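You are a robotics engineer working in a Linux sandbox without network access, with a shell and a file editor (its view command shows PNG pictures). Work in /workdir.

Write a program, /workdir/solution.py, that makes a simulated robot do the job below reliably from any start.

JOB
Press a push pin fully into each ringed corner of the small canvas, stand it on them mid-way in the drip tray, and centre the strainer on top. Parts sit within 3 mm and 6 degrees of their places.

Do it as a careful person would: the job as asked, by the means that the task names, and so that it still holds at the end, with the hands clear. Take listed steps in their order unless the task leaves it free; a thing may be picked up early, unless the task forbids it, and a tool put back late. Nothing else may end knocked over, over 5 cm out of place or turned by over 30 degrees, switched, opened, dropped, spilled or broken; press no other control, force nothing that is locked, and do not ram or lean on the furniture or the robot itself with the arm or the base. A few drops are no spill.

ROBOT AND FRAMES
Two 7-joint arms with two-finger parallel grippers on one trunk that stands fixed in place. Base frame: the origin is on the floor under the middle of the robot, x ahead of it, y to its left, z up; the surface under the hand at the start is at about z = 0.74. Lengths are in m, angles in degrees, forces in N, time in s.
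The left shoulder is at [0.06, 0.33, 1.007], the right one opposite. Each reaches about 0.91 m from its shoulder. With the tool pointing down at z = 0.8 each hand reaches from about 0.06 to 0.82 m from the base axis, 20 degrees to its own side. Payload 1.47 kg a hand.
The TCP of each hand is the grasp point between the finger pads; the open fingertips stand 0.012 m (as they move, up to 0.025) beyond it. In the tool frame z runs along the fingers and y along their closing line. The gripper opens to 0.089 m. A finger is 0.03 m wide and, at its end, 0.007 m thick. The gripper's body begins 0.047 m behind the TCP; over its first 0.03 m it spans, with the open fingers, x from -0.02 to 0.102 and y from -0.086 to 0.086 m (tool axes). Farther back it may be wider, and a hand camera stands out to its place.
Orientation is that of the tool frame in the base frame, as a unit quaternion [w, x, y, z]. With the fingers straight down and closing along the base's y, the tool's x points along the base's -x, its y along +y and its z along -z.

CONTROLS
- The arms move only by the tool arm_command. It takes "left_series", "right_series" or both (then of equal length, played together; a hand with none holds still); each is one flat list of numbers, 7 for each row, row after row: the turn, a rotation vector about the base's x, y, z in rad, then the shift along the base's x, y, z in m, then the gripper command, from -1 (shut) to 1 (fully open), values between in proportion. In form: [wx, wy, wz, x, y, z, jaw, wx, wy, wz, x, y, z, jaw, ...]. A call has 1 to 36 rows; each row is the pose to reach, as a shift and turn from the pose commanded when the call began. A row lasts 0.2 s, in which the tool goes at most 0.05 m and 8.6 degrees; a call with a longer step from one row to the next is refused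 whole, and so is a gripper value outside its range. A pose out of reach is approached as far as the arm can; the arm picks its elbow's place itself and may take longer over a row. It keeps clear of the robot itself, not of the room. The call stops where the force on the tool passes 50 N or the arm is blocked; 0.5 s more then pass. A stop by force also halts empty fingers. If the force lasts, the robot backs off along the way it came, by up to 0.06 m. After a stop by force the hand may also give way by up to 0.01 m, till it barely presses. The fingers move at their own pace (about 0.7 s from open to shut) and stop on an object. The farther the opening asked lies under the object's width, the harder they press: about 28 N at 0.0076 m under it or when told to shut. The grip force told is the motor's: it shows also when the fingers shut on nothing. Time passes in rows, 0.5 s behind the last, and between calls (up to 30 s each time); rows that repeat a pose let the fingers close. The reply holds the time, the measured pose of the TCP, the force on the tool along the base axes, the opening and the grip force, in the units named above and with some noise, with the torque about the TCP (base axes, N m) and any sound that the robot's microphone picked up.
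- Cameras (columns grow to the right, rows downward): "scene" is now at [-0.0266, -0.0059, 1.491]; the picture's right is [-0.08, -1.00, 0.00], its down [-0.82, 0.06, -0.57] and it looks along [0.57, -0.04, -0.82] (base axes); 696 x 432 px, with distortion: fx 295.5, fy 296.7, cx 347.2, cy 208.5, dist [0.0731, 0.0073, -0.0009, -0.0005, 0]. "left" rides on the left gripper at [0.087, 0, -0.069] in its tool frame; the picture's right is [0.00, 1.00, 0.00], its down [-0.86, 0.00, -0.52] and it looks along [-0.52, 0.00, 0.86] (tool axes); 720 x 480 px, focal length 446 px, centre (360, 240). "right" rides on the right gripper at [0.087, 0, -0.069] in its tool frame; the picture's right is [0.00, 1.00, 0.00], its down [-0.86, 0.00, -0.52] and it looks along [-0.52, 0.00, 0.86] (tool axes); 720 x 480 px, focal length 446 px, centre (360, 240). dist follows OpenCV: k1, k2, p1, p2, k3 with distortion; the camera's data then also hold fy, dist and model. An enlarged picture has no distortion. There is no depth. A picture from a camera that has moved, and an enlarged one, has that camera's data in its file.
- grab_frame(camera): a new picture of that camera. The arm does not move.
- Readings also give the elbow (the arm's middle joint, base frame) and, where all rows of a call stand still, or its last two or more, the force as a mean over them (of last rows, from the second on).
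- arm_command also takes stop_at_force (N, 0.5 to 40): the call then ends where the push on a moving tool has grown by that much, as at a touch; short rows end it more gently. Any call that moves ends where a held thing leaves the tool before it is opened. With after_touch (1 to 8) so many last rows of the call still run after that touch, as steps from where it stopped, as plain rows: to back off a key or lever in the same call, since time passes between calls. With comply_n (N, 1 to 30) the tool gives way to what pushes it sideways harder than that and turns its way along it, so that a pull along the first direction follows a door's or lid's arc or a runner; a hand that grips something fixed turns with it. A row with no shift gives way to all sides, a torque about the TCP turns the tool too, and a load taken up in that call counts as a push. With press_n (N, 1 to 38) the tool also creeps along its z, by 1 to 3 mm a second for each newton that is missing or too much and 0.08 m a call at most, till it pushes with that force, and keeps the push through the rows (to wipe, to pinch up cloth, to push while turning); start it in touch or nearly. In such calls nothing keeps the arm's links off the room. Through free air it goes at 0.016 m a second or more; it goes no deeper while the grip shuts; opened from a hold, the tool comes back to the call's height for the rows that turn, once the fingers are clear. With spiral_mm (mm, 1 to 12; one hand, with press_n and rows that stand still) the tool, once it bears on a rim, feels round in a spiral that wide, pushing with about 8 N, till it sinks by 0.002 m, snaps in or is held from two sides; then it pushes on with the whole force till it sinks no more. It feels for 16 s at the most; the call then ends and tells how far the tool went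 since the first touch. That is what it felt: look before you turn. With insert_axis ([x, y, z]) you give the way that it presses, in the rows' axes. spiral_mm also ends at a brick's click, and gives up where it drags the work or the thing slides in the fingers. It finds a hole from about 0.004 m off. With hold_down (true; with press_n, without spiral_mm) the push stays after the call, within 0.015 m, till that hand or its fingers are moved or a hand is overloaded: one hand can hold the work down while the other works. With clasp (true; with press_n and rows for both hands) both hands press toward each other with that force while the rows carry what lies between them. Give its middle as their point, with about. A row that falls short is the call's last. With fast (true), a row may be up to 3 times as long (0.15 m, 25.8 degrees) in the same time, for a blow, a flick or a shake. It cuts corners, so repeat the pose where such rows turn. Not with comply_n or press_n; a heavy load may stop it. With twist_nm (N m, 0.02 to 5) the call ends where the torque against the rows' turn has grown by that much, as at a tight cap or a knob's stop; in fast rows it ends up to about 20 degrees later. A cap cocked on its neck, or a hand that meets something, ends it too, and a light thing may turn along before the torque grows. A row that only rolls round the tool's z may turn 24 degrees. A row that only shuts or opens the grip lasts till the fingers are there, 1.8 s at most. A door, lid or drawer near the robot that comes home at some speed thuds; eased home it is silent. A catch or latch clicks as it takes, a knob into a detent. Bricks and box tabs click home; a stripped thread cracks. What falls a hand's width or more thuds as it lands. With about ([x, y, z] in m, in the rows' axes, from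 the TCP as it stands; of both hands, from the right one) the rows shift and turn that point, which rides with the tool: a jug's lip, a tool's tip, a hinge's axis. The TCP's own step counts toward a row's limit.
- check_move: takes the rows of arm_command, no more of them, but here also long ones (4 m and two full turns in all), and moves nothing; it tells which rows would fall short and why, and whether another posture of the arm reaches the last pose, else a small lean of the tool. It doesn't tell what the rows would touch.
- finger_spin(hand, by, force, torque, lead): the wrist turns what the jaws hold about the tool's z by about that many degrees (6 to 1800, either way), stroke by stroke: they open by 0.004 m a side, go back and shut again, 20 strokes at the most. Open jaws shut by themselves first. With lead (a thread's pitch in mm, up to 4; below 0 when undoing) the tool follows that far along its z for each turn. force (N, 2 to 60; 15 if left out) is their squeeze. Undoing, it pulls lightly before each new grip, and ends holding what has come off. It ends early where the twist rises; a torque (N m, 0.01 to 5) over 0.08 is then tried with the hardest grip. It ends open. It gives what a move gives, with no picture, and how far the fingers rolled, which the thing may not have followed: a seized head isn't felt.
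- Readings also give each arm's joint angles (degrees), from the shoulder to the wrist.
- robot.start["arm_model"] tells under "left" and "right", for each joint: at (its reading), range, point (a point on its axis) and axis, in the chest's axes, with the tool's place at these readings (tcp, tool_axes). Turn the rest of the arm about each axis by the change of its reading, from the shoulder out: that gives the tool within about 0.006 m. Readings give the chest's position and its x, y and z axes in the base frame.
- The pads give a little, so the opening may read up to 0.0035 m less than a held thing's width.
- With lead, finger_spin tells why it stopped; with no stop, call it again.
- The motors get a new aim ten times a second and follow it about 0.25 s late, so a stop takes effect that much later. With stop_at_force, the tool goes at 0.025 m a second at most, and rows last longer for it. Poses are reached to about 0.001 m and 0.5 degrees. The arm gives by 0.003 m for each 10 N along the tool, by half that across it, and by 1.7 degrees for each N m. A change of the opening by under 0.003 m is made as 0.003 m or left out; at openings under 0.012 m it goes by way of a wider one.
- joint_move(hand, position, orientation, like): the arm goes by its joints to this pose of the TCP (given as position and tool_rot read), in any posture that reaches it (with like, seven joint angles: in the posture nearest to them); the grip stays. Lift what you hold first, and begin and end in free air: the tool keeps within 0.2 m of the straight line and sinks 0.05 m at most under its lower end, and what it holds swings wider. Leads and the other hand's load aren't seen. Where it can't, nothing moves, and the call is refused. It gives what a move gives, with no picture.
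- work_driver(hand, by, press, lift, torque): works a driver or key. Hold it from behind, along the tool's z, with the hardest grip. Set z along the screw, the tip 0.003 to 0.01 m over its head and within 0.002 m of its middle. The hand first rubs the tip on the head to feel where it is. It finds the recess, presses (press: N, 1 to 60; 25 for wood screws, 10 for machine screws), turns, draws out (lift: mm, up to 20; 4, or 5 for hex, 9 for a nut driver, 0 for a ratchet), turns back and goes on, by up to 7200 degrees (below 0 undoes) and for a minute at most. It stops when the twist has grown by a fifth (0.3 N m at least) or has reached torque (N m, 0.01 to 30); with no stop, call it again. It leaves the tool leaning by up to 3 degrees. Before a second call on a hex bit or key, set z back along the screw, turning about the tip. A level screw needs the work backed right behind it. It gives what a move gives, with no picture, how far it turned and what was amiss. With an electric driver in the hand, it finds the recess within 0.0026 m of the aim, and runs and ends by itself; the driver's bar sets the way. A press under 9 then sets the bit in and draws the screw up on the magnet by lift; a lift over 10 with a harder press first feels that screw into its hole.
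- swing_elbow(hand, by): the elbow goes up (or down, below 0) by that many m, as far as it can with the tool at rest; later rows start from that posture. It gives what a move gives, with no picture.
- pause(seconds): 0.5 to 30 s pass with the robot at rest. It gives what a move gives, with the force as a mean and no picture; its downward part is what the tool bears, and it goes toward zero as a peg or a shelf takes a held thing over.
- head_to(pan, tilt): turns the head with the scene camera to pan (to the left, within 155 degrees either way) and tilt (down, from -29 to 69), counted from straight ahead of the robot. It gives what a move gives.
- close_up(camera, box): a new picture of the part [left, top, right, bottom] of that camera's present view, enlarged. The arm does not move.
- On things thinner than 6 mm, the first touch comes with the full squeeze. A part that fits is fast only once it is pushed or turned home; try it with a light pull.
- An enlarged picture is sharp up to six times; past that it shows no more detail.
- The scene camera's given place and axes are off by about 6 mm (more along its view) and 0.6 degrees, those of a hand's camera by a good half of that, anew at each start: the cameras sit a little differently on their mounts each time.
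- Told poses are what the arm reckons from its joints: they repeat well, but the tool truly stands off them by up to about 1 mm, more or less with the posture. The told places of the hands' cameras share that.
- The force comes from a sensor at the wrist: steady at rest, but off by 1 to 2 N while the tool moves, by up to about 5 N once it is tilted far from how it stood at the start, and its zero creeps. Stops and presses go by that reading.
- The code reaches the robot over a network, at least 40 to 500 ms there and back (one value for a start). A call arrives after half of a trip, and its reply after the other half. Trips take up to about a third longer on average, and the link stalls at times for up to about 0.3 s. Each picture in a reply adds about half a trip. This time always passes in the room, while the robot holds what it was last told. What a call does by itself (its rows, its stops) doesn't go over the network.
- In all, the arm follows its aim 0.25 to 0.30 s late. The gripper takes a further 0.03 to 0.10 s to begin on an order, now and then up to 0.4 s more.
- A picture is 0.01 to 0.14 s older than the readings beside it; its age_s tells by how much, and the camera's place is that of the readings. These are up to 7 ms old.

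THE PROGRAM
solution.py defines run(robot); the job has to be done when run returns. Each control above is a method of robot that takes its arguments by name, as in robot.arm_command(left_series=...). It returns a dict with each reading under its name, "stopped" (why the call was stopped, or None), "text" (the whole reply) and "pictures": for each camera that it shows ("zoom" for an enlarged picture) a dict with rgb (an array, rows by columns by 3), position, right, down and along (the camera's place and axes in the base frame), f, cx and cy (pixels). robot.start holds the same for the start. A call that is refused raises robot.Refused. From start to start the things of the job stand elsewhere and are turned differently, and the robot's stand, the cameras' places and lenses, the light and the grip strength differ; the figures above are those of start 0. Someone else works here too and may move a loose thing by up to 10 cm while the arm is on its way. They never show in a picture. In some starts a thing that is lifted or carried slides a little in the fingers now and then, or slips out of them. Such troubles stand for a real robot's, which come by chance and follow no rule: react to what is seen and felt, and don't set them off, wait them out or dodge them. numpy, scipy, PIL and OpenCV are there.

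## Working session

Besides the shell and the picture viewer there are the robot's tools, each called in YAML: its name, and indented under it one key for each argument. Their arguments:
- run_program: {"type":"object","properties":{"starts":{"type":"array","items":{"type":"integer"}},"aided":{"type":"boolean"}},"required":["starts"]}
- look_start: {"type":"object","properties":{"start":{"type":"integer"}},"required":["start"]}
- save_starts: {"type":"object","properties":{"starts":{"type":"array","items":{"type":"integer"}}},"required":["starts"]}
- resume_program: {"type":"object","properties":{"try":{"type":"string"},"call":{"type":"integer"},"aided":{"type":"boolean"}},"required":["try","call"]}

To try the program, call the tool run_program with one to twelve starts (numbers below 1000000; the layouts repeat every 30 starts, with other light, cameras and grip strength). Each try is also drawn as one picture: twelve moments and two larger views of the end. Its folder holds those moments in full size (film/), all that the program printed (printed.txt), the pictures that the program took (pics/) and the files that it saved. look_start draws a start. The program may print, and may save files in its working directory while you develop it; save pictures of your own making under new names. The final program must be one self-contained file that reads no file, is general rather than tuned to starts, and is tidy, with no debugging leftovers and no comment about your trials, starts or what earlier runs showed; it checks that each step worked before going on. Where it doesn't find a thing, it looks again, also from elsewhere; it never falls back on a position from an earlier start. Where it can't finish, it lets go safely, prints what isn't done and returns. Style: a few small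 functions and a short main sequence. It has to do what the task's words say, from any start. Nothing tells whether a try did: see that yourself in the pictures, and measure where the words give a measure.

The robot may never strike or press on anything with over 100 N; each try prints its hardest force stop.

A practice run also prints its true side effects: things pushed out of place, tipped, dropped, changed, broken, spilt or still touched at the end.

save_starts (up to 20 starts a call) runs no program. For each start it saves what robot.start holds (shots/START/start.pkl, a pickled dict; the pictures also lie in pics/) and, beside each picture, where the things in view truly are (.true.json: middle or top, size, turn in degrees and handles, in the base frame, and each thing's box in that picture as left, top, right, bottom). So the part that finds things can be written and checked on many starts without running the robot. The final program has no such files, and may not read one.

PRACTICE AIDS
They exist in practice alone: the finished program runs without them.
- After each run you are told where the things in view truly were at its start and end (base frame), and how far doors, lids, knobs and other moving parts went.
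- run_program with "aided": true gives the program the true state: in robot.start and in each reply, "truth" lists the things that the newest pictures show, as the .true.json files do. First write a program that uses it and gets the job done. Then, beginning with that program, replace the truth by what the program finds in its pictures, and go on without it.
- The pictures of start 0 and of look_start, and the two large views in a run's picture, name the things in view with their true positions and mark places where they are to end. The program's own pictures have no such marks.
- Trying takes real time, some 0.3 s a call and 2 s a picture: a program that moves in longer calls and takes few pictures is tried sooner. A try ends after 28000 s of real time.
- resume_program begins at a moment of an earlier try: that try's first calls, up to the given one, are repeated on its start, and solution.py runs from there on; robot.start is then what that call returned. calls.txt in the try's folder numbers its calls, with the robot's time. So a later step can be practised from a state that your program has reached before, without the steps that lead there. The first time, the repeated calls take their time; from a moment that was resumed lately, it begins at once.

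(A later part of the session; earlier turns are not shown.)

```bash
cd /workdir && cat src/30_vision.py src/35_pinvision.py
```

```text
# ---------------------------------------------------------------- flat things

@dataclass
class Spot:
    """Where a thing stands: the middle of its top, its turn about the vertical and the way its top faces."""
    place: np.ndarray
    yaw: float = 0.0
    normal: np.ndarray = field(default_factory=UP.copy)

    @cached_property
    def axes(self):
        return swing(UP, self.normal) @ turn(UP, self.yaw)

    def turned(self, degrees):
        return replace(self, yaw=self.yaw + degrees)

    def world(self, points):
        return self.place + np.asarray(points) @ self.axes.T

    def local(self, points):
        return (points - self.place) @ self.axes


def ratio(rgb, a, b):
    return np.log((rgb[..., a] + 12) / (rgb[..., b] + 12))


def warmth(rgb):
    """High on wood and cork; low on fabric, metal and the tray."""
    return ratio(rgb, 0, 2)


def coldness(rgb):
    return -warmth(rgb)


def redness(rgb):
    return ratio(rgb, 0, 1)


def lightness(rgb):
    return np.log(rgb[..., 0] + 12)


def whiteness(rgb):
    return np.log(rgb[..., 2] + 12)


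def greenness(rgb):
    """Above zero on the pins, but not on lime or teal paint."""
    return np.minimum(ratio(rgb, 1, 0) - 0.3, ratio(rgb, 1, 2) - 0.17)


def canvas_pattern(u, v):
    far, near = np.maximum(abs(u), abs(v)), np.minimum(abs(u), abs(v))
    white = (far < OPENING_HALF) | ((far > 0.063) & (far < CANVAS_HALF) & (near < 0.05))
    return np.where(far < CANVAS_HALF + 0.008, white, np.nan)


def box_pattern(half_u, half_v, border, depth=1.0):
    def pattern(u, v):
        outside = np.maximum(abs(u) - half_u, abs(v) - half_v)
        return np.where((outside < border) & (outside > -depth), outside < 0, np.nan)
    return pattern


def disc_pattern(u, v):
    return np.where(np.hypot(u, v) < STRAINER_RADIUS + 0.014, np.hypot(u, v) < STRAINER_RADIUS, np.nan)


def bowl_pattern(u, v):
    radius = np.hypot(u, v)
    return np.where((radius < STRAINER_RADIUS) & (radius > 0.007), (radius > STRAINER_BOWL) | (radius < 0.017), np.nan)


def leaflet_pattern(u, v):
    return np.where((abs(u) < LEAFLET_HALF + 0.01) & (abs(v) < 0.022), (v > 0) & (abs(u) < LEAFLET_HALF), np.nan)


def top_view(views, middle, half, cell=0.002):
    """The level of `middle` as seen from above, out of the steepest views; NaN where unseen."""
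    steps = np.arange(-half, half + cell / 2, cell)
    points = middle + np.stack(np.meshgrid(steps, steps, [0.0]), -1)[:, :, 0]
    picture = np.full(points.shape, np.nan, np.float32)
    best = np.zeros(points.shape[:2])
    for view in views:
        colours = view.sample(view.past_fingers(), points)
        steep = unit(view.place - points)[..., 2] * np.isfinite(colours[..., 0])
        picture[steep > best] = colours[steep > best]
        best = np.maximum(best, steep)
    return picture, points


def search(views, feature, pattern, size, middle, half, yaws):
    """The spot within `half` of `middle` where the pattern fits best, and how well (up to 1)."""
    cell, cells = 0.002, int(size / 0.002)
    picture, points = top_view(views, middle, half + cells * cell, cell)
    seen = np.isfinite(picture[..., 0]).astype(np.float32)
    values = np.nan_to_num(feature(picture) - np.nanmedian(feature(picture)))
    steps = np.arange(-cells, cells + 1) * cell
    grid = np.stack(np.meshgrid(steps, steps, [0.0]), -1)[:, :, 0]
    best = None, 0.0
    for yaw in yaws:
        wanted = pattern(*np.moveaxis(grid @ turn(UP, yaw), -1, 0)[:2])
        used, wanted = np.isfinite(wanted), np.nan_to_num(wanted)
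        count, total, squares, inside, overlap = (
            cv2.matchTemplate(image, kernel.astype(np.float32), cv2.TM_CCORR) for image, kernel in
            ((seen, used), (values, used), (values ** 2, used), (seen, wanted), (values, wanted)))
        count = np.maximum(count, 1)
        spread = (squares - total ** 2 / count + count * 0.02 ** 2) * (inside - inside ** 2 / count)
        score = (overlap - total * inside / count) / np.sqrt(np.maximum(spread, 1e-3))
        score *= np.minimum(1, count / (0.8 * used.sum())) ** 2
        row, column = np.unravel_index(score.argmax(), score.shape)
        if score[row, column] > best[1]:
            best = Spot(points[row + cells, column + cells], yaw), float(score[row, column])
    return best


def box_edges(half_u, half_v, corner=0.006, facing=1):
    """Points along a rectangle's sides, short of the corners, and their normals."""
    points, normals = [], []
    for k, (out, along) in enumerate([(half_u, half_v), (half_v, half_u)] * 2):
        for s in np.linspace(corner - along, along - corner, 24):
            points.append(out * level(90 * k) + s * level(90 * k + 90))
            normals.append(facing * level(90 * k))
    return np.array(points), np.array(normals)


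def circle_edges(radius, facing=1):
    normals = level(np.arange(0, 360, 6.0))
    return radius * normals, facing * normals


def edge_offsets(view, image, points, normals, span):
    """How far along each normal the image falls most steeply, and whether that is a clear edge."""
    steps = np.linspace(-span, span, 81)
    profiles = view.sample(image, points[:, None] + steps[:, None] * normals[:, None])
    slopes = np.nan_to_num(-ndimage.gaussian_filter1d(profiles, 0.0003 / (span / 40), order=1))
    peak = slopes.max(1, keepdims=True)
    weights = np.maximum(slopes - 0.7 * peak, 0) + 1e-12
    return weights @ steps / weights.sum(1), peak[:, 0] > max(0.25 * np.percentile(peak, 75), 0.75 * span)


def snap(view, feature, spot, edges, reach=0.005, tilting=False):
    """Moves an outline onto edges where the feature falls along the normals: on its level, or tilting it too.

    Returns the spot and the share of the outline that lies on such an edge.
    """
    local, local_normals = edges
    size = np.abs((local * local_normals).sum(1)).min()
    blur = max(0.6, 0.0003 * view.focal / np.linalg.norm(spot.place - view.place))
    image = cv2.GaussianBlur(feature(view.past_fingers()), None, blur)
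    # The freedoms are three shifts, three turns and the size.
    freedom = np.array([0.05, 0.05, 0.05, 0.3, 0.3, 0.2, 0] if tilting else [0.05, 0.05, 0, 0, 0, 0.2, 0.05])
    for span in (2 * reach, reach, 0.002) if tilting else (reach, 0.002):
        points, normals = spot.world(local), local_normals @ spot.axes.T
        offsets, found = edge_offsets(view, image, points, normals, span)
        if found.sum() < 8:
            return spot, 0.0
        arms, rays = points - spot.place, points - view.place
        across = normals - np.outer((normals * rays).sum(1) / (rays @ spot.normal), spot.normal)
        design = np.column_stack([across, np.cross(arms, across), np.full(len(arms), size)])[found] * freedom
        fit = least_squares(lambda x: np.r_[(design @ x - offsets[found]) * 1e3, x], np.zeros(7),
                            loss="soft_l1", f_scale=0.2)
        shift, spin, growth = np.split(fit.x * freedom, [3, 6])
        spot = Spot(spot.place + shift, spot.yaw + np.degrees(spin[2]), unit(spot.normal + np.cross(spin, spot.normal)))
        local = local + local_normals * size * np.clip(growth, -0.04, 0.04)
    return spot, np.sum(np.abs(fit.fun[:-7]) < 0.6) / len(local)


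@dataclass
class Shape:
    """How a flat thing is recognised."""
    name: str
    height: float
    feature: object
    pattern: object
    size: float
    yaws: object
    edges: tuple
    least_score: float = 0.6
    least_share: float = 0.45
    tilting: bool = False

    def snap(self, view, spot):
        return snap(view, self.feature, spot, self.edges, tilting=self.tilting)

    def find(self, views, near=WORK_MIDDLE, half=WORK_HALF):
        for some in [views] + [[view] for view in views if self.tilting and len(views) > 1]:
            spot, score = search(some, self.feature, self.pattern, self.size,
                                 at_height(near, TABLE + self.height), half, self.yaws)
            if score > self.least_score:
                spot, share = max((self.snap(view, spot) for view in views), key=lambda fit: fit[1])
                if share >= self.least_share and -0.009 < spot.place[2] - TABLE - self.height < 0.03:
                    return spot
        return None


CANVAS = Shape("canvas", CANVAS_THICK, coldness, canvas_pattern, 0.12, range(0, 90, 3),
               box_edges(0.063, 0.063, 0.018, -1), 0.4)
CANVAS_FRONT = Shape("standing canvas", FRONT - TABLE, whiteness, box_pattern(CANVAS_HALF, CANVAS_HALF, 0.012, 0.04), 0.125,
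                     range(0, 90, 3), box_edges(CANVAS_HALF, CANVAS_HALF))
ANY_BACK, ANY_FRONT = (replace(shape, least_score=0.35, least_share=0.6, tilting=True) for shape in (CANVAS, CANVAS_FRONT))
CANVAS_TOP = Shape("canvas's edge", 2 * CANVAS_HALF, whiteness, box_pattern(CANVAS_HALF, CANVAS_THICK / 2, 0.01), 0.088,
                   range(0, 180, 3), box_edges(CANVAS_HALF, CANVAS_THICK / 2, 0.003), 0.6, 0.6, tilting=True)
TRAY = Shape("drip tray", TRAY_HEIGHT - 0.001, coldness, box_pattern(TRAY_HALF, TRAY_HALF, 0.016, 0.025), 0.17,
             range(0, 90, 3), box_edges(TRAY_HALF, TRAY_HALF, 0.018))
CORK = Shape("cork block", CORK_HEIGHT, redness, box_pattern(*CORK_HALF, 0.012), 0.096, range(0, 180, 3),
             box_edges(*CORK_HALF), 0.5, 0.0)
MOVED_CORK = replace(CORK, least_score=0.66)
STRAINER = Shape("strainer", STRAINER_RIM, coldness, disc_pattern, 0.042, [0], circle_edges(STRAINER_RADIUS))
STRAINER_ON_TOP = Shape("strainer", FRONT - TABLE + STRAINER_RIM, lightness, bowl_pattern, 0.032, [0],
                        circle_edges(STRAINER_BOWL, -1), 0.45)
LEAFLET = Shape("leaflet", 0.0, coldness, leaflet_pattern, 0.222, range(-70, 26, 2),
                (np.outer(np.linspace(-0.19, 0.19, 60), level(0)), np.tile(level(-90), (60, 1))), 0.6, 0.3)


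def ring_places(canvas):
    return canvas.world(RING_OFFSET * CORNERS)


def find_ring(view, near, reach=0.003):
    """The middle of the ring at about this place, or None."""
    outer, inner = circle_edges(0.006, -1), circle_edges(0.0045)
    spot, share = snap(view, lightness, Spot(near), outer, reach)
    if share > 0.6:
        again, share = snap(view, lightness, spot, inner, 0.0012)
        if share > 0.6:
            return (spot.place + again.place) / 2
    return None


def camera_correction(sightings, canvas):
    """The camera's offset on its mount, from [(picture, ring number, pixel)], and the misfit in px."""
    def misfit(x):
        rings = ring_places(Spot(canvas.place + x[6:9], canvas.yaw + np.degrees(x[9])))
        views = {id(picture): View(dict(picture, rgb=np.zeros(0)), x[:6]) for picture, _, _ in sightings}
        errors = [views[id(picture)].pixel(rings[k]) - pixel for picture, k, pixel in sightings]
        return np.r_[np.ravel(errors), x[:3] / 0.01, x[3:6] / 0.012, x[8] / 0.001]
    fit = least_squares(misfit, np.zeros(10), x_scale=0.001)
    return fit.x[:6], np.sqrt(np.mean(fit.fun[:-7] ** 2))


# ---------------------------------------------------------------- seeing pins

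@dataclass(eq=False)
class Pin:
    """A pin's pose: the root of its needle and the way that the needle points."""
    root: np.ndarray
    axis: np.ndarray

    @classmethod
    def around(cls, middle, axis):
        return cls(middle + axis * PIN_LENGTH / 2, axis)

    @property
    def middle(self):
        return self.at(-PIN_LENGTH / 2)

    def at(self, along):
        return self.root + along * self.axis

    def in_tool(self, place, axes):
        return Pin((self.root - place) @ axes, self.axis @ axes)

    def in_world(self, place, axes):
        return Pin(place + axes @ self.root, axes @ self.axis)

    def rims(self, count=32):
        """For each of the pin's parts, points on its two rims."""
        circle = level(np.arange(count) * 360 / count) @ square_to(self.axis).T
        return [np.vstack([self.at(a) + radius * circle, self.at(b) + radius * circle])
                for a, b, radius in PIN_PARTS]

    def outline(self):
        return np.vstack(self.rims() + [self.at(NEEDLE)])


def green_places(views, middle, half):
    """The middles of the pin-sized green patches on the table."""
    picture, points = top_view(views, at_height(middle, TABLE + 0.01), half, 0.001)
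    density = cv2.GaussianBlur((greenness(picture) > 0).astype(np.float32), None, 5.0)
    places = []
    for row, column in np.argwhere((density == ndimage.maximum_filter(density, 13)) & (density > 0.25)):
        if all(np.linalg.norm(points[row, column] - place) > 0.012 for place in places):
            places.append(points[row, column])
    return places


class Silhouette:
    """What is green in a view near a place: its outline, and each pixel's depth inside it in mm."""

    def __init__(self, view, near, reach=0.021):
        self.view = view
        self.scale = view.focal / np.linalg.norm(near - view.place) / 1e3
        rgb = cv2.GaussianBlur(view.rgb, None, 1.2)
        core = cv2.morphologyEx((greenness(rgb) > 0).astype(np.uint8), cv2.MORPH_OPEN, np.ones((3, 3)))
        tint = 0.68 * ratio(rgb, 1, 0) + 0.32 * ratio(rgb, 1, 2)
        gap = self.distances(1 - core)
        around = np.r_[tint[(gap > 2.5) & (gap < 6)], 0]
        green = ((gap < 2.2) & (tint > np.median(around) + 0.085) | (core > 0)).astype(np.uint8)
        green = cv2.morphologyEx(green, cv2.MORPH_OPEN, np.ones((3, 3)))
        green = cv2.morphologyEx(green, cv2.MORPH_CLOSE, np.ones((7, 7)))
        lines = [line for line in cv2.findContours(green, cv2.RETR_EXTERNAL, cv2.CHAIN_APPROX_NONE)[0]
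                 if cv2.contourArea(line) > 12 * self.scale ** 2]
        green = cv2.drawContours(0 * green, lines, -1, 1, cv2.FILLED)
        self.depth = self.distances(green) - self.distances(1 - green)
        pixels = np.vstack([line[:, 0] for line in lines] + [np.zeros((0, 2), int)])
        pixels = pixels[(pixels > 1).all(1) & (pixels < np.array(green.shape[::-1]) - 2).all(1)]
        pixels = pixels[np.linalg.norm(pixels - view.pixel(near), axis=1) < 1e3 * reach * self.scale]
        self.stride = max(1, round(0.5 * self.scale))
        self.outline = pixels[::self.stride].astype(float)

    def distances(self, mask):
        return np.minimum(cv2.distanceTransform(mask, cv2.DIST_L2, 3) / self.scale, 50)

    def depth_at(self, points):
        pixels = np.clip(np.rint(self.view.pixel(points)).astype(int), 0, np.array(self.depth.shape[::-1]) - 1)
        return self.depth[pixels[..., 1], pixels[..., 0]]

    def misfit(self, pin):
        """How far the outline's pixels lie outside of this pin's silhouette, in mm."""
        gaps = []
        for rims in pin.rims():
            hull = self.view.pixel(rims)
            hull = hull[cv2.convexHull(hull.astype(np.float32), returnPoints=False)[:, 0]]
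            normals = unit((np.roll(hull, -1, 0) - hull) @ [[0, -1], [1, 0]])
            gaps.append((self.outline @ normals.T - (hull * normals).sum(1)).max(1))
        return np.min(gaps, 0) / self.scale

    def support(self, pin):
        """About the share of the pin's contour that the outline follows."""
        hull = cv2.convexHull(self.view.pixel(np.vstack(pin.rims())).astype(np.float32))
        return np.exp(-(self.misfit(pin) / 0.4) ** 2).sum() * self.stride / cv2.arcLength(hull, True)


def support(silhouettes, pin):
    return np.mean([silhouette.support(pin) for silhouette in silhouettes])


def refine_pin(silhouettes, pin, shifts=np.eye(3), spins=None, tolerances=(0.8, 0.2)):
    """Shifts and turns a pin, in the given directions only, till it fits the silhouettes."""
    spins = square_to(pin.axis).T[:2] if spins is None else spins

    def moved(x):
        axis = Rotation.from_rotvec(x[len(shifts):] @ spins / 10).apply(pin.axis)
        return Pin.around(pin.middle + x[:len(shifts)] @ shifts / 1e3, axis)

    def misfit(x):
        return np.concatenate([silhouette.misfit(moved(x - 10)) for silhouette in silhouettes] + [(x - 10) / 20])

    x = np.full(len(shifts) + len(spins), 10.0)
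    for tolerance in tolerances:
        x = least_squares(misfit, x, loss="cauchy", f_scale=tolerance, diff_step=1e-3, max_nfev=20, ftol=1e-3).x
    return moved(x - 10)


def needle_evidence(view, pin):
    """Above zero if the picture shows a needle where this pose has one, below zero if it shows none."""
    sight = unit(view.place - pin.root)
    side = unit(np.cross(pin.axis, sight) + 1e-9)
    along = np.linspace(0.002, NEEDLE - 0.001, 12)
    if pin.axis @ sight < 0:
        along = along[along * np.tan(np.radians(angle(pin.axis, -sight))) > 0.0085]
    if len(along) == 0:
        return 0.0
    across = np.array([-0.0021, -0.0004, 0.0, 0.0004, 0.0021])
    colours = np.log(view.sample(view.rgb, pin.at(along[:, None, None]) + across[:, None] * side) + 12)
    tones = np.dstack([colours[..., 0] - colours[..., 2], colours[..., 0] - colours[..., 1], colours[..., 1] / 3])
    contrast = np.linalg.norm(tones[:, 1:4, None] - tones[:, None, ::4], axis=-1).min(2).max(1)
    return np.nansum(np.clip(contrast / 0.08 - 1, -1, 1)) / 12


def pin_guesses(silhouettes, middles):
    """The few most unlike poses, with one of these middles, that lie wholly on green."""
    axes = [unit(level(yaw) + rise * UP) for rise, step in ((0, 12), (0.35, 18), (0.8, 24), (2, 36))
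            for yaw in range(0, 360 if rise else 180, step)] + [UP]
    shapes = np.array([np.vstack(Pin.around(np.zeros(3), axis).rims(8)[::2]) for axis in axes])
    spill = sum(np.clip(-silhouette.depth_at(middles[:, None, None] + shapes), 0, 3).mean(2)
                for silhouette in silhouettes)
    guesses = []
    for flat in np.argsort(spill, axis=None)[:300]:
        guess = Pin.around(middles[flat // len(axes)], axes[flat % len(axes)])
        if len(guesses) < 5 and all(np.linalg.norm(guess.middle - known.middle) > 0.006
                                    or abs(guess.axis @ known.axis) < 0.87 for known in guesses):
            guesses.append(guess)
    return guesses


def find_pins(views, near):
    """The pins around this place, out of two views from different sides."""
    silhouettes = [Silhouette(view, near, 0.045) for view in views]
    middles = at_height(near, TABLE) + grid((-0.03, 0.03), (-0.03, 0.03), (0.007, 0.037), step=0.002)
    middles = middles[np.min([silhouette.depth_at(middles) for silhouette in silhouettes], 0) > 3.6]
    pins = []
    while len(middles) and len(pins) < 4:
        guesses = pin_guesses(silhouettes, middles[::len(middles) // 400 + 1])
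        best = max((refine_pin(silhouettes, guess) for guess in guesses), key=lambda pin: support(silhouettes, pin))
        ends = [refine_pin(silhouettes, Pin.around(best.middle, sign * best.axis), tolerances=[0.2]) for sign in (1, -1)]
        best = max(ends, key=lambda pin: support(silhouettes, pin)
                   + 0.15 * np.mean([needle_evidence(view, pin) for view in views]))
        if min(silhouette.support(best) for silhouette in silhouettes) < 0.25 or support(silhouettes, best) < 0.35:
            break
        pins.append(best)
        middles = middles[np.linalg.norm(middles - best.middle, axis=1) > 0.0135]
        for silhouette in silhouettes:
            silhouette.outline = silhouette.outline[silhouette.misfit(best) > 0.6]
    return pins
```

```bash
cd /workdir && cat src/37_held.py src/40_room.py src/45_worker.py
```

```text
def visible_edges(view, pin, side):
    """Points on the edges that a pin shows between two pads that close along `side`, and their tangents."""
    axes = frame(pin.axis, np.cross(side, pin.axis))
    circle = level(np.arange(5, 360, 10.0)) @ axes.T
    points = [pin.at(along) + radius * circle for *ends, radius in PIN_PARTS for along in ends]
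    tangents = [np.cross(pin.axis, circle)] * len(points)
    start, end, waist = PIN_PARTS[1]
    points += [pin.at(np.linspace(start, end, 12)[:, None]) + sign * waist * side for sign in (-1, 1)]
    points, tangents = np.vstack(points), np.vstack(tangents + [pin.axis] * 24)
    sights = (points[:, None] + np.linspace(0.0005, 0.025, 50)[:, None] * unit(view.place - pin.middle) - pin.root) @ axes
    hidden = np.any([(a < sights[..., 2]) & (sights[..., 2] < b) & (np.hypot(sights[..., 0], sights[..., 1]) < radius - 1e-4)
                     for a, b, radius in PIN_PARTS], (0, 2))
    shown = ~hidden & (np.abs((points - pin.root) @ side) < 0.0065)
    return points[shown], tangents[shown]


def edge_strengths(view, blur):
    """For twelve directions in the picture, how sharply the colour changes across them (0 to 1)."""
    colours = cv2.GaussianBlur(np.log(view.rgb + 12), None, blur)
    down, right = np.gradient(colours, axis=(0, 1))
    steps = [blur * np.linalg.norm(x * down - y * right, axis=2) for x, y, _ in level(np.arange(12) * 15.0)]
    return np.array([step / (step + 0.08) for step in steps]) - 0.5 * np.min(steps, 0) / (np.min(steps, 0) + 0.08)


def match_edges(views, pin, side, shifts, spin, turns, blur, asides):
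    """Tries these shifts and these turns about `spin` on a pin; returns the pose that matches best, and how well.

    Each picture may be off to the side by one of its `asides`, in px.
    """
    scores = -(shifts ** 2).sum(1) * 600 - (turns[:, None] / 150) ** 2
    for view, offsets in zip(views, asides):
        points, tangents = visible_edges(view, pin, side)
        strengths = edge_strengths(view, blur * view.focal / np.linalg.norm(pin.middle - view.place))
        ways = np.rint(heading((view.pixel(points + 1e-4 * tangents) - view.pixel(points)).T) / 15).astype(int) % 12
        turned = np.array([pin.middle + (points - pin.middle) @ turn(spin, by).T for by in turns])
        u, v = np.moveaxis(np.rint(view.pixel(turned[:, None] + shifts[:, None])).astype(int), -1, 0)
        rows, columns = strengths.shape[1:]
        scores += np.max([strengths[ways, v.clip(0, rows - 1), (u + aside).clip(0, columns - 1)].mean(2)
                          for aside in offsets], 0) / len(views)
    k, m = np.unravel_index(scores.argmax(), scores.shape)
    return Pin.around(pin.middle + shifts[m], turn(spin, turns[k]) @ pin.axis), scores.max()


def match_held(views, pin, side):
    """The pose of a pin between two pads that close along `side`, and its match; the holding hand's view comes first."""
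    across, watched = np.cross(side, pin.axis), range(-16, 17, 4)
    plane = np.array([pin.axis, across])
    wide, fine = (grid((-reach, reach), (-reach, reach), step=step) for reach, step in ((0.007, 0.0005), (0.0008, 0.0002)))
    pin, match = match_edges(views, pin, side, wide @ plane, side, np.linspace(-30, 30, 21), 0.0003, [range(-8, 9, 4), watched])
    for blur in (0.00025, 0.00015):
        sideways = grid((-0.0012, 0.0012), step=0.0001) * side
        pin, _ = match_edges(views[:1], pin, side, sideways, across, np.linspace(-6, 6, 25), blur, [[0]])
        pin, match = match_edges(views, pin, side, fine @ plane, side, np.linspace(-4, 4, 17), blur, [[0], watched])
    return pin, match


def match_rim(views, places, normals):
    """The spot, out of these places and normals, at which the strainer's rim matches the views best, and how well."""
    rim = np.vstack([circle_edges(radius)[0][::3] for radius in (STRAINER_RADIUS, STRAINER_BOWL)])
    middle, scores, counts = places.mean(0), np.zeros((len(normals), len(places))), np.zeros(len(places))
    for view in views:
        strengths = edge_strengths(view, 0.0012 * view.focal / np.linalg.norm(middle - view.place))
        shown = (np.abs(view.pixel(places) - view.centre) < view.centre - 35).all(1)
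        counts += shown
        for k, normal in enumerate(normals):
            points = rim @ swing(UP, normal).T
            tangents = view.pixel(middle + points + 0.01 * np.cross(normal, points)) - view.pixel(middle + points)
            pixels = np.rint(view.pixel(places[shown, None] + points).clip(0, 2 * view.centre - 1)).astype(int)
            ways = np.rint(heading(tangents.T) / 15).astype(int) % 12
            scores[k, shown] += strengths[ways, pixels[..., 1], pixels[..., 0]].mean(1)
    scores /= np.maximum(counts, 3)
    k, m = np.unravel_index(scores.argmax(), scores.shape)
    return Spot(places[m], 0.0, normals[k]), scores.max()


def leaning_strainer(views, tray):
    """The strainer where it leans on the tray's rim, or None."""
    places = grid((-0.14, 0.14), (-0.14, 0.14), (0.014, 0.014), step=0.002)
    normals = [turn(level(tray.yaw + side), 28) @ UP for side in range(0, 360, 15)]
    spot, _ = match_rim(views, tray.world(places[np.abs(places).max(1) > 0.07]), normals)
    spot, match = match_rim(views, spot.place + grid(*[(-0.003, 0.003)] * 3, step=0.00075),
                            unit(grid((-0.16, 0.16), (-0.16, 0.16), (1, 1), step=0.04) @ spot.axes.T))
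    return spot if match > 0.45 else None


# ---------------------------------------------------------------- what is in the way

def pad_outline():
    """Points round a finger's pad, in the tool's x-z plane."""
    radius = 0.004
    corner = [FINGER_HALF - radius, 0, TIP - radius] + radius * level(np.arange(0, 91, 30.0))[:, [0, 2, 1]]
    half = np.vstack([corner, grid((FINGER_HALF, FINGER_HALF), (0, 0), (-0.015, 0.016), step=0.006),
                      grid((0.002, 0.007), (0, 0), (TIP, TIP), step=0.005)])
    return np.vstack([half, half * [-1, 1, 1]])


def tip_at(opening):
    """How far the fingertips stand beyond the TCP."""
    return TIP - 3.8 * max(0, opening - 0.03) ** 2


def finger_points(opening):
    """Points on the fingers' ends, in the tool frame."""
    finger = np.vstack([pad_outline(), pad_outline() + [0, FINGER_THICK, 0],
                        grid((-0.008, 0.008), (0.0135, 0.0135), (-0.015, 0.019), step=0.008)])
    finger += [0, opening / 2, tip_at(opening) - TIP]
    return np.vstack([finger, finger * [1, -1, 1]])


def hand_points(opening):
    """Points on the whole hand with its camera, in the tool frame."""
    knuckle = 0.055 + 0.35 * opening
    link = np.linspace([0, opening / 2 + 0.02, -0.012], [0, knuckle, -0.04], 5)
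    links = np.vstack([link * [1, y, 1] + [x, 0, 0] for x in (-0.015, 0.015) for y in (-1, 1)])
    return np.vstack([finger_points(opening), links,
                      grid((-0.02, 0.02), (-knuckle, knuckle), (-0.06, -0.045), step=0.02),
                      grid((-0.056, 0.04), (-0.05, 0.05), (-0.12, -0.08), step=0.04),
                      grid((0.072, 0.106), (-0.014, 0.014), (-0.1, -0.06), step=0.02)])


def beside_or_above(sideways, upward):
    """The distance from a thing that stands on the table, given those from its outline and its top."""
    return np.where((sideways > 0) & (upward > 0), np.hypot(sideways, upward), np.maximum(sideways, upward))


def outside_box(local, half):
    """The horizontal distance from a rectangle's outline; below zero inside."""
    over = np.abs(local[..., :2]) - half
    return beside_or_above(over[..., 0], over[..., 1])


@dataclass
class Room:
    """Where the things were last seen. The canvas shows its back (`canvas`), its `front` or an `edge`."""
    canvas: Spot = None
    front: Spot = None
    edge: Spot = None
    home: Spot = None
    tray: Spot = None
    strainer: Spot = None
    cork: Spot = None
    leaflet: Spot = None
    loose: list = field(default_factory=list)
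    tried: list = field(default_factory=list)
    filled: set = field(default_factory=set)

    @contextmanager
    def without(self, name):
        """Leaves a thing out while a move is planned that takes it away."""
        spot = getattr(self, name)
        setattr(self, name, None)
        try:
            yield
        finally:
            setattr(self, name, spot)

    def tries(self, place):
        """How often something was to be taken at about this place."""
        return sum(np.linalg.norm(place - before) < 0.02 for before in self.tried)

    def refresh(self, view):
        """Corrects the places of the things that this view shows, if only in part."""
        for name, shape in (("tray", TRAY), ("canvas", CANVAS), ("cork", CORK)):
            if getattr(self, name):
                spot, share = shape.snap(view, getattr(self, name))
                if share > 0.3:
                    setattr(self, name, spot)

    def seated(self):
        return [Pin(ring_places(self.canvas)[k], -UP) for k in self.filled if self.canvas]

    def is_seated(self, place, reach):
        return any(np.linalg.norm((place - pin.root)[:2]) < reach for pin in self.seated())

    def floor(self, points):
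        """The height of the surface that a pin would lie on."""
        height = np.full(np.shape(points)[:-1], TABLE)
        for spot, half, thick in ((self.tray, TRAY_HALF, TRAY_FLOOR), (self.canvas, CANVAS_HALF, FABRIC)):
            if spot:
                height = np.maximum(height, TABLE + thick * (outside_box(spot.local(points), half) < 0))
        return height

    def gap(self, points, pins=()):
        """How far these points are from everything that stands on the table."""
        gaps = [np.full(np.shape(points)[:-1], 1.0)]
        if self.tray:
            rim = np.abs(outside_box(self.tray.local(points), TRAY_HALF) + TRAY_WALL / 2) - TRAY_WALL / 2
            gaps.append(beside_or_above(rim, points[..., 2] - TABLE - TRAY_HEIGHT))
        if self.canvas:
            local = self.canvas.local(points)
            bars = np.maximum(outside_box(local, CANVAS_HALF), -outside_box(local, OPENING_HALF))
            gaps.append(beside_or_above(bars, local[..., 2]))
        for spot, half in ((self.cork, CORK_HALF), (self.front, CANVAS_HALF)):
            if spot:
                local = spot.local(points)
                gaps.append(beside_or_above(outside_box(local, half), local[..., 2]))
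        if self.strainer:
            local = self.strainer.local(points)
            gaps.append(beside_or_above(np.hypot(local[..., 0], local[..., 1]) - STRAINER_RADIUS,
                                        local[..., 2] - STRAINER_HEIGHT + STRAINER_RIM))
        if self.leaflet:
            u, v, w = np.moveaxis(self.leaflet.local(points), -1, 0)
            before = (w * LEAFLET_DEPTH - v * LEAFLET_HEIGHT) / np.hypot(LEAFLET_DEPTH, LEAFLET_HEIGHT)
            gaps.append(np.maximum.reduce([before, np.abs(u) - LEAFLET_HALF, w - LEAFLET_HEIGHT]) - 0.004)
        for pin in [*pins, *self.seated()]:
            along = (points - pin.middle) @ pin.axis
            across = np.linalg.norm(points - pin.middle - along[..., None] * pin.axis, axis=-1)
            gaps.append(beside_or_above(across - PIN_RADIUS, np.abs(along) - PIN_LENGTH / 2))
        return np.min(gaps, 0)


# ---------------------------------------------------------------- moving and looking among the things

PARKING = {hand: (np.array([0.36, 0.33 * SIDE[hand], 1.1]), pointing(0)) for hand in HANDS}
LEEWAY = np.array([0.015, 0.015, 0.015, 0.015, 0.006])


@dataclass
class Load:
    """What a hand carries: how to put it down if a step fails, and points on it in the tool frame."""
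    put_down: object = None
    points: np.ndarray = field(default_factory=lambda: np.zeros((0, 3)))


class Worker(Body):
    """The robot together with what it knows of the room."""

    def __init__(self, robot):
        super().__init__(robot)
        self.room = Room()
        self.load = {hand: Load() for hand in HANDS}
        self.parked = {hand: self.arms[hand].solve(*PARKING[hand]) for hand in HANDS}

    def spheres(self, hand, joints):
        """Middles and radii of balls that cover the arm from the elbow on."""
        points, _, axes = self.arms[hand].chain(joints)
        load = self.load[hand].points
        body = np.vstack([np.outer([-0.25, -0.18, -0.1, -0.05, 0.005], UP), CAMERA_IN_TOOL, load])
        return (np.vstack([np.linspace(points[3], points[5], 6), points[-1] + body @ axes.T]),
                np.r_[[0.06] * 6, 0.055, 0.05, 0.06, 0.06, 0.025, 0.035, [0.005] * len(load)])

    def arm_clearance(self, hand, joints):
        """How far forearm and wrist stay from the things and from the wall."""
        middles, radii = (part[:8] for part in self.spheres(hand, joints))
        return np.array([(np.minimum(self.room.gap(middles), middles[:, 2] - TABLE - CORK_HEIGHT) - radii).min(),
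                         WALL_Y - ARM_BULK - middles[:7, 1].max()])

    def clearances(self, hand, joints, other_joints=None):
        """How far the arm in this posture, with its load, stays from the things, the wall and the other arm."""
        p, axes = self.arms[hand].pose(joints)
        outer = p + np.vstack([hand_points(self.opening[hand]), self.load[hand].points]) @ axes.T
        middles, radii = self.spheres(hand, joints)
        others, other_radii = self.spheres(other(hand), self.joints(other(hand)) if other_joints is None else other_joints)
        between = np.linalg.norm(middles[:, None] - others, axis=-1) - radii[:, None] - other_radii
        return np.r_[min(self.room.gap(outer).min(), outer[:, 2].min() - TABLE - CORK_HEIGHT),
                     WALL_Y - 0.02 - outer[:, 1].max(), between.min(), self.arm_clearance(hand, joints)]

    def reaches(self, hand, p, axes):
        """Whether the arm can take this pose with room for its wrist."""
        joints = self.arms[hand].easy_posture(p, axes)
        return joints is not None and self.arm_clearance(hand, joints).min() > 0.008

    def is_free(self, hand, p, axes):
        """Whether the arm can take this pose in free air once the other one is parked."""
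        joints = self.arms[hand].easy_posture(p, axes)
        return joints is not None and self.clearances(hand, joints, self.parked[other(hand)]).min() > 0.012

    def can_work(self, hand, p, axes, back=APPROACH):
        """Whether the hand can come to this pose along its fingers, with room for its body."""
        body = p + hand_points(0.04)[len(finger_points(0.04)):] @ axes.T
        return (min(self.room.gap(body).min(), body[:, 2].min() - TABLE) > 0.004
                and self.reaches(hand, p, axes) and self.is_free(hand, p - back * axes[:, 2], axes))

    def routes(self, hand, begin, end):
        """Yields ways between two postures: straight, raised, with the shoulder turning first or last, or round."""
        lift, turning = np.array([0, -18, 0, 0, 0, 0, 0]), np.array([1, 0, 1, 0, 0, 0, 0], bool)
        yield [end]
        for rise in (0.1, 0.2, 0.35, 0.5, 0.7):
            yield [(begin + end) / 2 + rise * lift, end]
        for middle in ([], [np.where(turning, end, begin)], [np.where(turning, begin, end)], [self.parked[hand]]):
            for rise, fall in ((0, 0), (0, 1), (1, 0), (1, 1), (0.5, 0.5)):
                yield [begin + rise * lift] * (rise > 0) + middle + [end + fall * lift] * (fall > 0) + [end]
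        for detour in np.random.default_rng(0).normal(0, [12, 12, 0, 15, 30, 20, 40], (150, 7)):
            yield [np.clip((begin + end) / 2 + detour, *self.arms[hand].limits), end]

    def travel(self, hand, p, axes):
        """A long move that keeps clear of everything."""
        begin, end = self.joints(hand), self.arms[hand].solve(p, axes)
        if end is None:
            raise Trouble(f"the {hand} hand can't reach its place")
        least = np.minimum(np.minimum(self.clearances(hand, begin), self.clearances(hand, end)) - 0.003, LEEWAY)
        for route in self.routes(hand, begin, end):
            if all((self.clearances(hand, joints) > least).all() for a, b in zip([begin] + route, route)
                   for joints in np.linspace(a, b, 10)[1:]):
                for joints in route:
                    self.by_joints(hand, joints)
                return self.is_at(hand, p, axes) or self.go(hand, p, axes)
        raise Trouble(f"the {hand} hand finds no free way")

    def park(self, hand):
        if not self.is_at(hand, *PARKING[hand]):
            self.travel(hand, *PARKING[hand])

    def park_both(self):
        for hand in sorted(HANDS, key=lambda hand: -self.pose(hand)[0][2]):
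            self.park(hand)

    def take_over(self, hand):
        """Clears the table for this hand."""
        self.park(other(hand))

    def let_go(self, hand, opening):
        self.grip(hand, opening)
        self.load[hand] = Load()

    def view(self, hand, target, distance, stances, zoom=None):
        """A picture of the target from the first stance (heading off the arm's, lean) that can be taken."""
        for off, lean in stances:
            pose = camera_pose(target, distance, bearing(hand, target) + off, lean)
            if self.is_free(hand, *pose):
                self.travel(hand, *pose)
                if not (zoom or self.load[hand].put_down) and self.opening[hand] < FULL_OPENING:
                    self.grip(hand, FULL_OPENING)
                return self.look(hand, target, zoom) if zoom else self.look(hand)
        raise Trouble(f"the {hand} camera can't get a view")

    def view_from_above(self, hand, target, distance, zoom=None, first=0):
        stances = [(first + off, lean) for lean in (CAMERA_TILT, 45, 60) for off in (0, 30, -30, 60, -60, 90, -90)]
        return self.view(hand, target, distance, stances, zoom)

    def locate(self, shape, near, hand, distance=0.36):
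        """Finds a thing that was last seen near here, looking from farther off if need be."""
        self.take_over(hand)
        for height, half, first in ((distance, 0.03, 0), (0.48, 0.16, 0), (0.48, 0.16, 45), (0.48, 0.2, -45)):
            spot = shape.find([self.view_from_above(hand, near, height, first=first)], near, half)
            if spot and height > distance:
                spot = shape.find([self.view_from_above(hand, spot.place, distance)], spot.place, 0.03) or spot
            if spot:
                return spot
        raise Trouble(f"the {shape.name} is not to be seen")


def by_nearness(p):
    return sorted(HANDS, key=lambda hand: np.linalg.norm(p - SHOULDER[hand]) + 0.03 * SIDE[hand])


def check_grip(worker, hand, width, name):
    if abs(worker.width(hand) - width) > 0.004:
        raise Trouble(f"the {hand} hand doesn't hold the {name}")


def back_off(pose, by=APPROACH):
    return pose[0] - by * pose[1][:, 2], pose[1]


def meetings(giver, over, heights):
    """Yields places for the hands to meet at, with axes: z midway between their fingers, x toward the taker."""
    for height in heights:
        for share in (1, 0.75, 0.5, 0.25, 0):
            place = at_height(share * over + (1 - share) * np.array([0.45, 0.0, 0.0]), height)
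            for forward in (0, 20, 35):
                for yaw in (0, -20, 20):
                    down = turn(UP, yaw) @ pointing(0, forward)[:, 2]
                    yield place, frame(down, level(yaw - 90 * SIDE[giver]))


def same_way_round(canvas, before):
    """The canvas with its corners numbered as they were before."""
    return replace(canvas, yaw=before.yaw + wrap(canvas.yaw - before.yaw, 90)) if before else canvas


def calibrate(worker, hand):
    """Works out how this hand's camera sits on its mount, from the canvas's rings."""
    worker.take_over(hand)
    for _ in range(3):
        canvas = worker.room.canvas = worker.locate(CANVAS, worker.room.canvas.place, hand)
        sightings = []
        for off, lean in ((0, 5), (90, 35), (-90, 35)):
            view = worker.view(hand, canvas.place, 0.28, [(off * k, lean + more) for k in (1, 0.7, 0.4)
                                                          for more in (0, -15, 15)])
            seen = CANVAS.find([view], canvas.place, 0.02)
            rings = [find_ring(view, ring) for ring in ring_places(same_way_round(seen, canvas))] if seen else []
            sightings += [(view.picture, k, view.pixel(ring)) for k, ring in enumerate(rings) if ring is not None]
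        if len(sightings) >= 9:
            correction, misfit = camera_correction(sightings, canvas)
            if misfit < 0.8:
                worker.correction[hand] = correction
                return
    raise Trouble(f"the {hand} camera can't be matched with its hand")


def survey(worker, thorough=False):
    """Looks over the whole table from above and notes where things are; returns the views."""
    room, views = worker.room, []
    for first, targets in SURVEYS:
        for hand in HANDS[::-1]:
            worker.take_over(hand)
            views += [worker.view_from_above(hand, np.array([x, y, TABLE]), 0.48, first=first) for x, y in targets[hand]]
        pinned = len(room.filled) == 4
        canvas, tray = (shape.find(views) for shape in (ANY_BACK if pinned else CANVAS, TRAY))
        front = ANY_FRONT.find(views) if pinned and not canvas else None
        strainer = front and STRAINER_ON_TOP.find(views, front.place, CANVAS_HALF) or STRAINER.find(views)
        if (canvas or front) and tray and strainer and not thorough:
            break
    edge = CANVAS_TOP.find(views) if pinned and not (canvas or front) else None
    room.tray = tray or room.tray
    room.strainer = strainer or front and leaning_strainer(views, room.tray) or room.strainer
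    room.cork = (MOVED_CORK if room.cork else CORK).find(views) or room.cork
    room.leaflet = (LEAFLET.find(views, room.leaflet.place, 0.04) or room.leaflet) if room.leaflet else LEAFLET.find(views)
    for name, spot in (("canvas", canvas or front or edge), ("drip tray", room.tray), ("strainer", room.strainer)):
        if not spot:
            raise Trouble(f"the {name} is not to be seen")
    room.canvas, room.front, room.edge = canvas and same_way_round(canvas, room.canvas), front, edge
    room.home = room.home or canvas
    note("survey", room.canvas, room.front, room.edge, tray, strainer, room.cork, room.leaflet, len(views))
    return views


def loose_places(room, views):
    """Where green things lie that are neither seated in the canvas nor printed on the leaflet."""
    def is_printed(place):
        u, v, _ = room.leaflet.local(place)
        return v > 0.004 and abs(u) < LEAFLET_HALF + 0.1 * (v > 0.05)
    return [place for place in green_places(views, WORK_MIDDLE, WORK_HALF)
            if not (room.leaflet and is_printed(place) or room.is_seated(place, 0.017))]


def put_back(worker, hand, pose, opening):
    """Sets a load down where it was taken from."""
    worker.travel(hand, pose[0] + APPROACH * UP, pose[1])
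    lower_and_let_go(worker, hand, opening)


def lower_and_let_go(worker, hand, opening):
    worker.feel(hand, at_height(worker.pose(hand)[0], TABLE + TIP), 3.0)
    worker.let_go(hand, opening)
    worker.go(hand, *back_off(worker.pose(hand)), speed=0.08)


def poise(worker, hand, place, axes):
    """Brings the shut fingers to a little above this place."""
    worker.take_over(hand)
    worker.travel(hand, *back_off((place, axes)))
    worker.grip(hand, 0.0)
    worker.go(hand, place + 0.015 * UP, axes)


def drag(worker, hand, place, axes, stroke):
    """Sets the shut fingertips lightly on something and draws it along."""
    poise(worker, hand, place, axes)
    worker.settle(hand, place + 0.015 * UP, axes)
    worker.feel(hand, place - 0.004 * UP, 2.0, speed=0.008)
    note("drag", worker.force(hand), 1e3 * (worker.pose(hand)[0] - place))
    pressed = worker.pose(hand)[0] - 0.0015 * UP
    worker.play({hand: [(pressed + done * stroke, axes, 0.0) for done in np.linspace(0, 1, 8)]})
    note("drag", worker.force(hand), 1e3 * (worker.pose(hand)[0] - place))
    worker.shift(hand, 0.008 * UP, speed=0.03)
    worker.go(hand, *back_off(worker.pose(hand)))


def free_hands(worker):
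    """After a mishap: draws the empty hands back, and puts down what the others still hold."""
    for hand in HANDS:
        if not worker.load[hand].put_down or worker.width(hand) < 0.008:
            worker.let_go(hand, worker.opening[hand] or min(worker.width(hand) + 0.012, FULL_OPENING))
            if worker.pose(hand)[0][2] < FRONT + 0.05 or worker.clearances(hand, worker.joints(hand)).min() < 0:
                worker.play({hand: worker.line(hand, *back_off(worker.pose(hand)), speed=0.06)})
    for hand in HANDS:
        if worker.load[hand].put_down:
            try:
                worker.play({hand: worker.line(hand, worker.pose(hand)[0] + 0.03 * UP, speed=0.06)})
                worker.load[hand].put_down()
            except Trouble:
                lower_and_let_go(worker, hand, min(worker.width(hand) + 0.02, FULL_OPENING))
```

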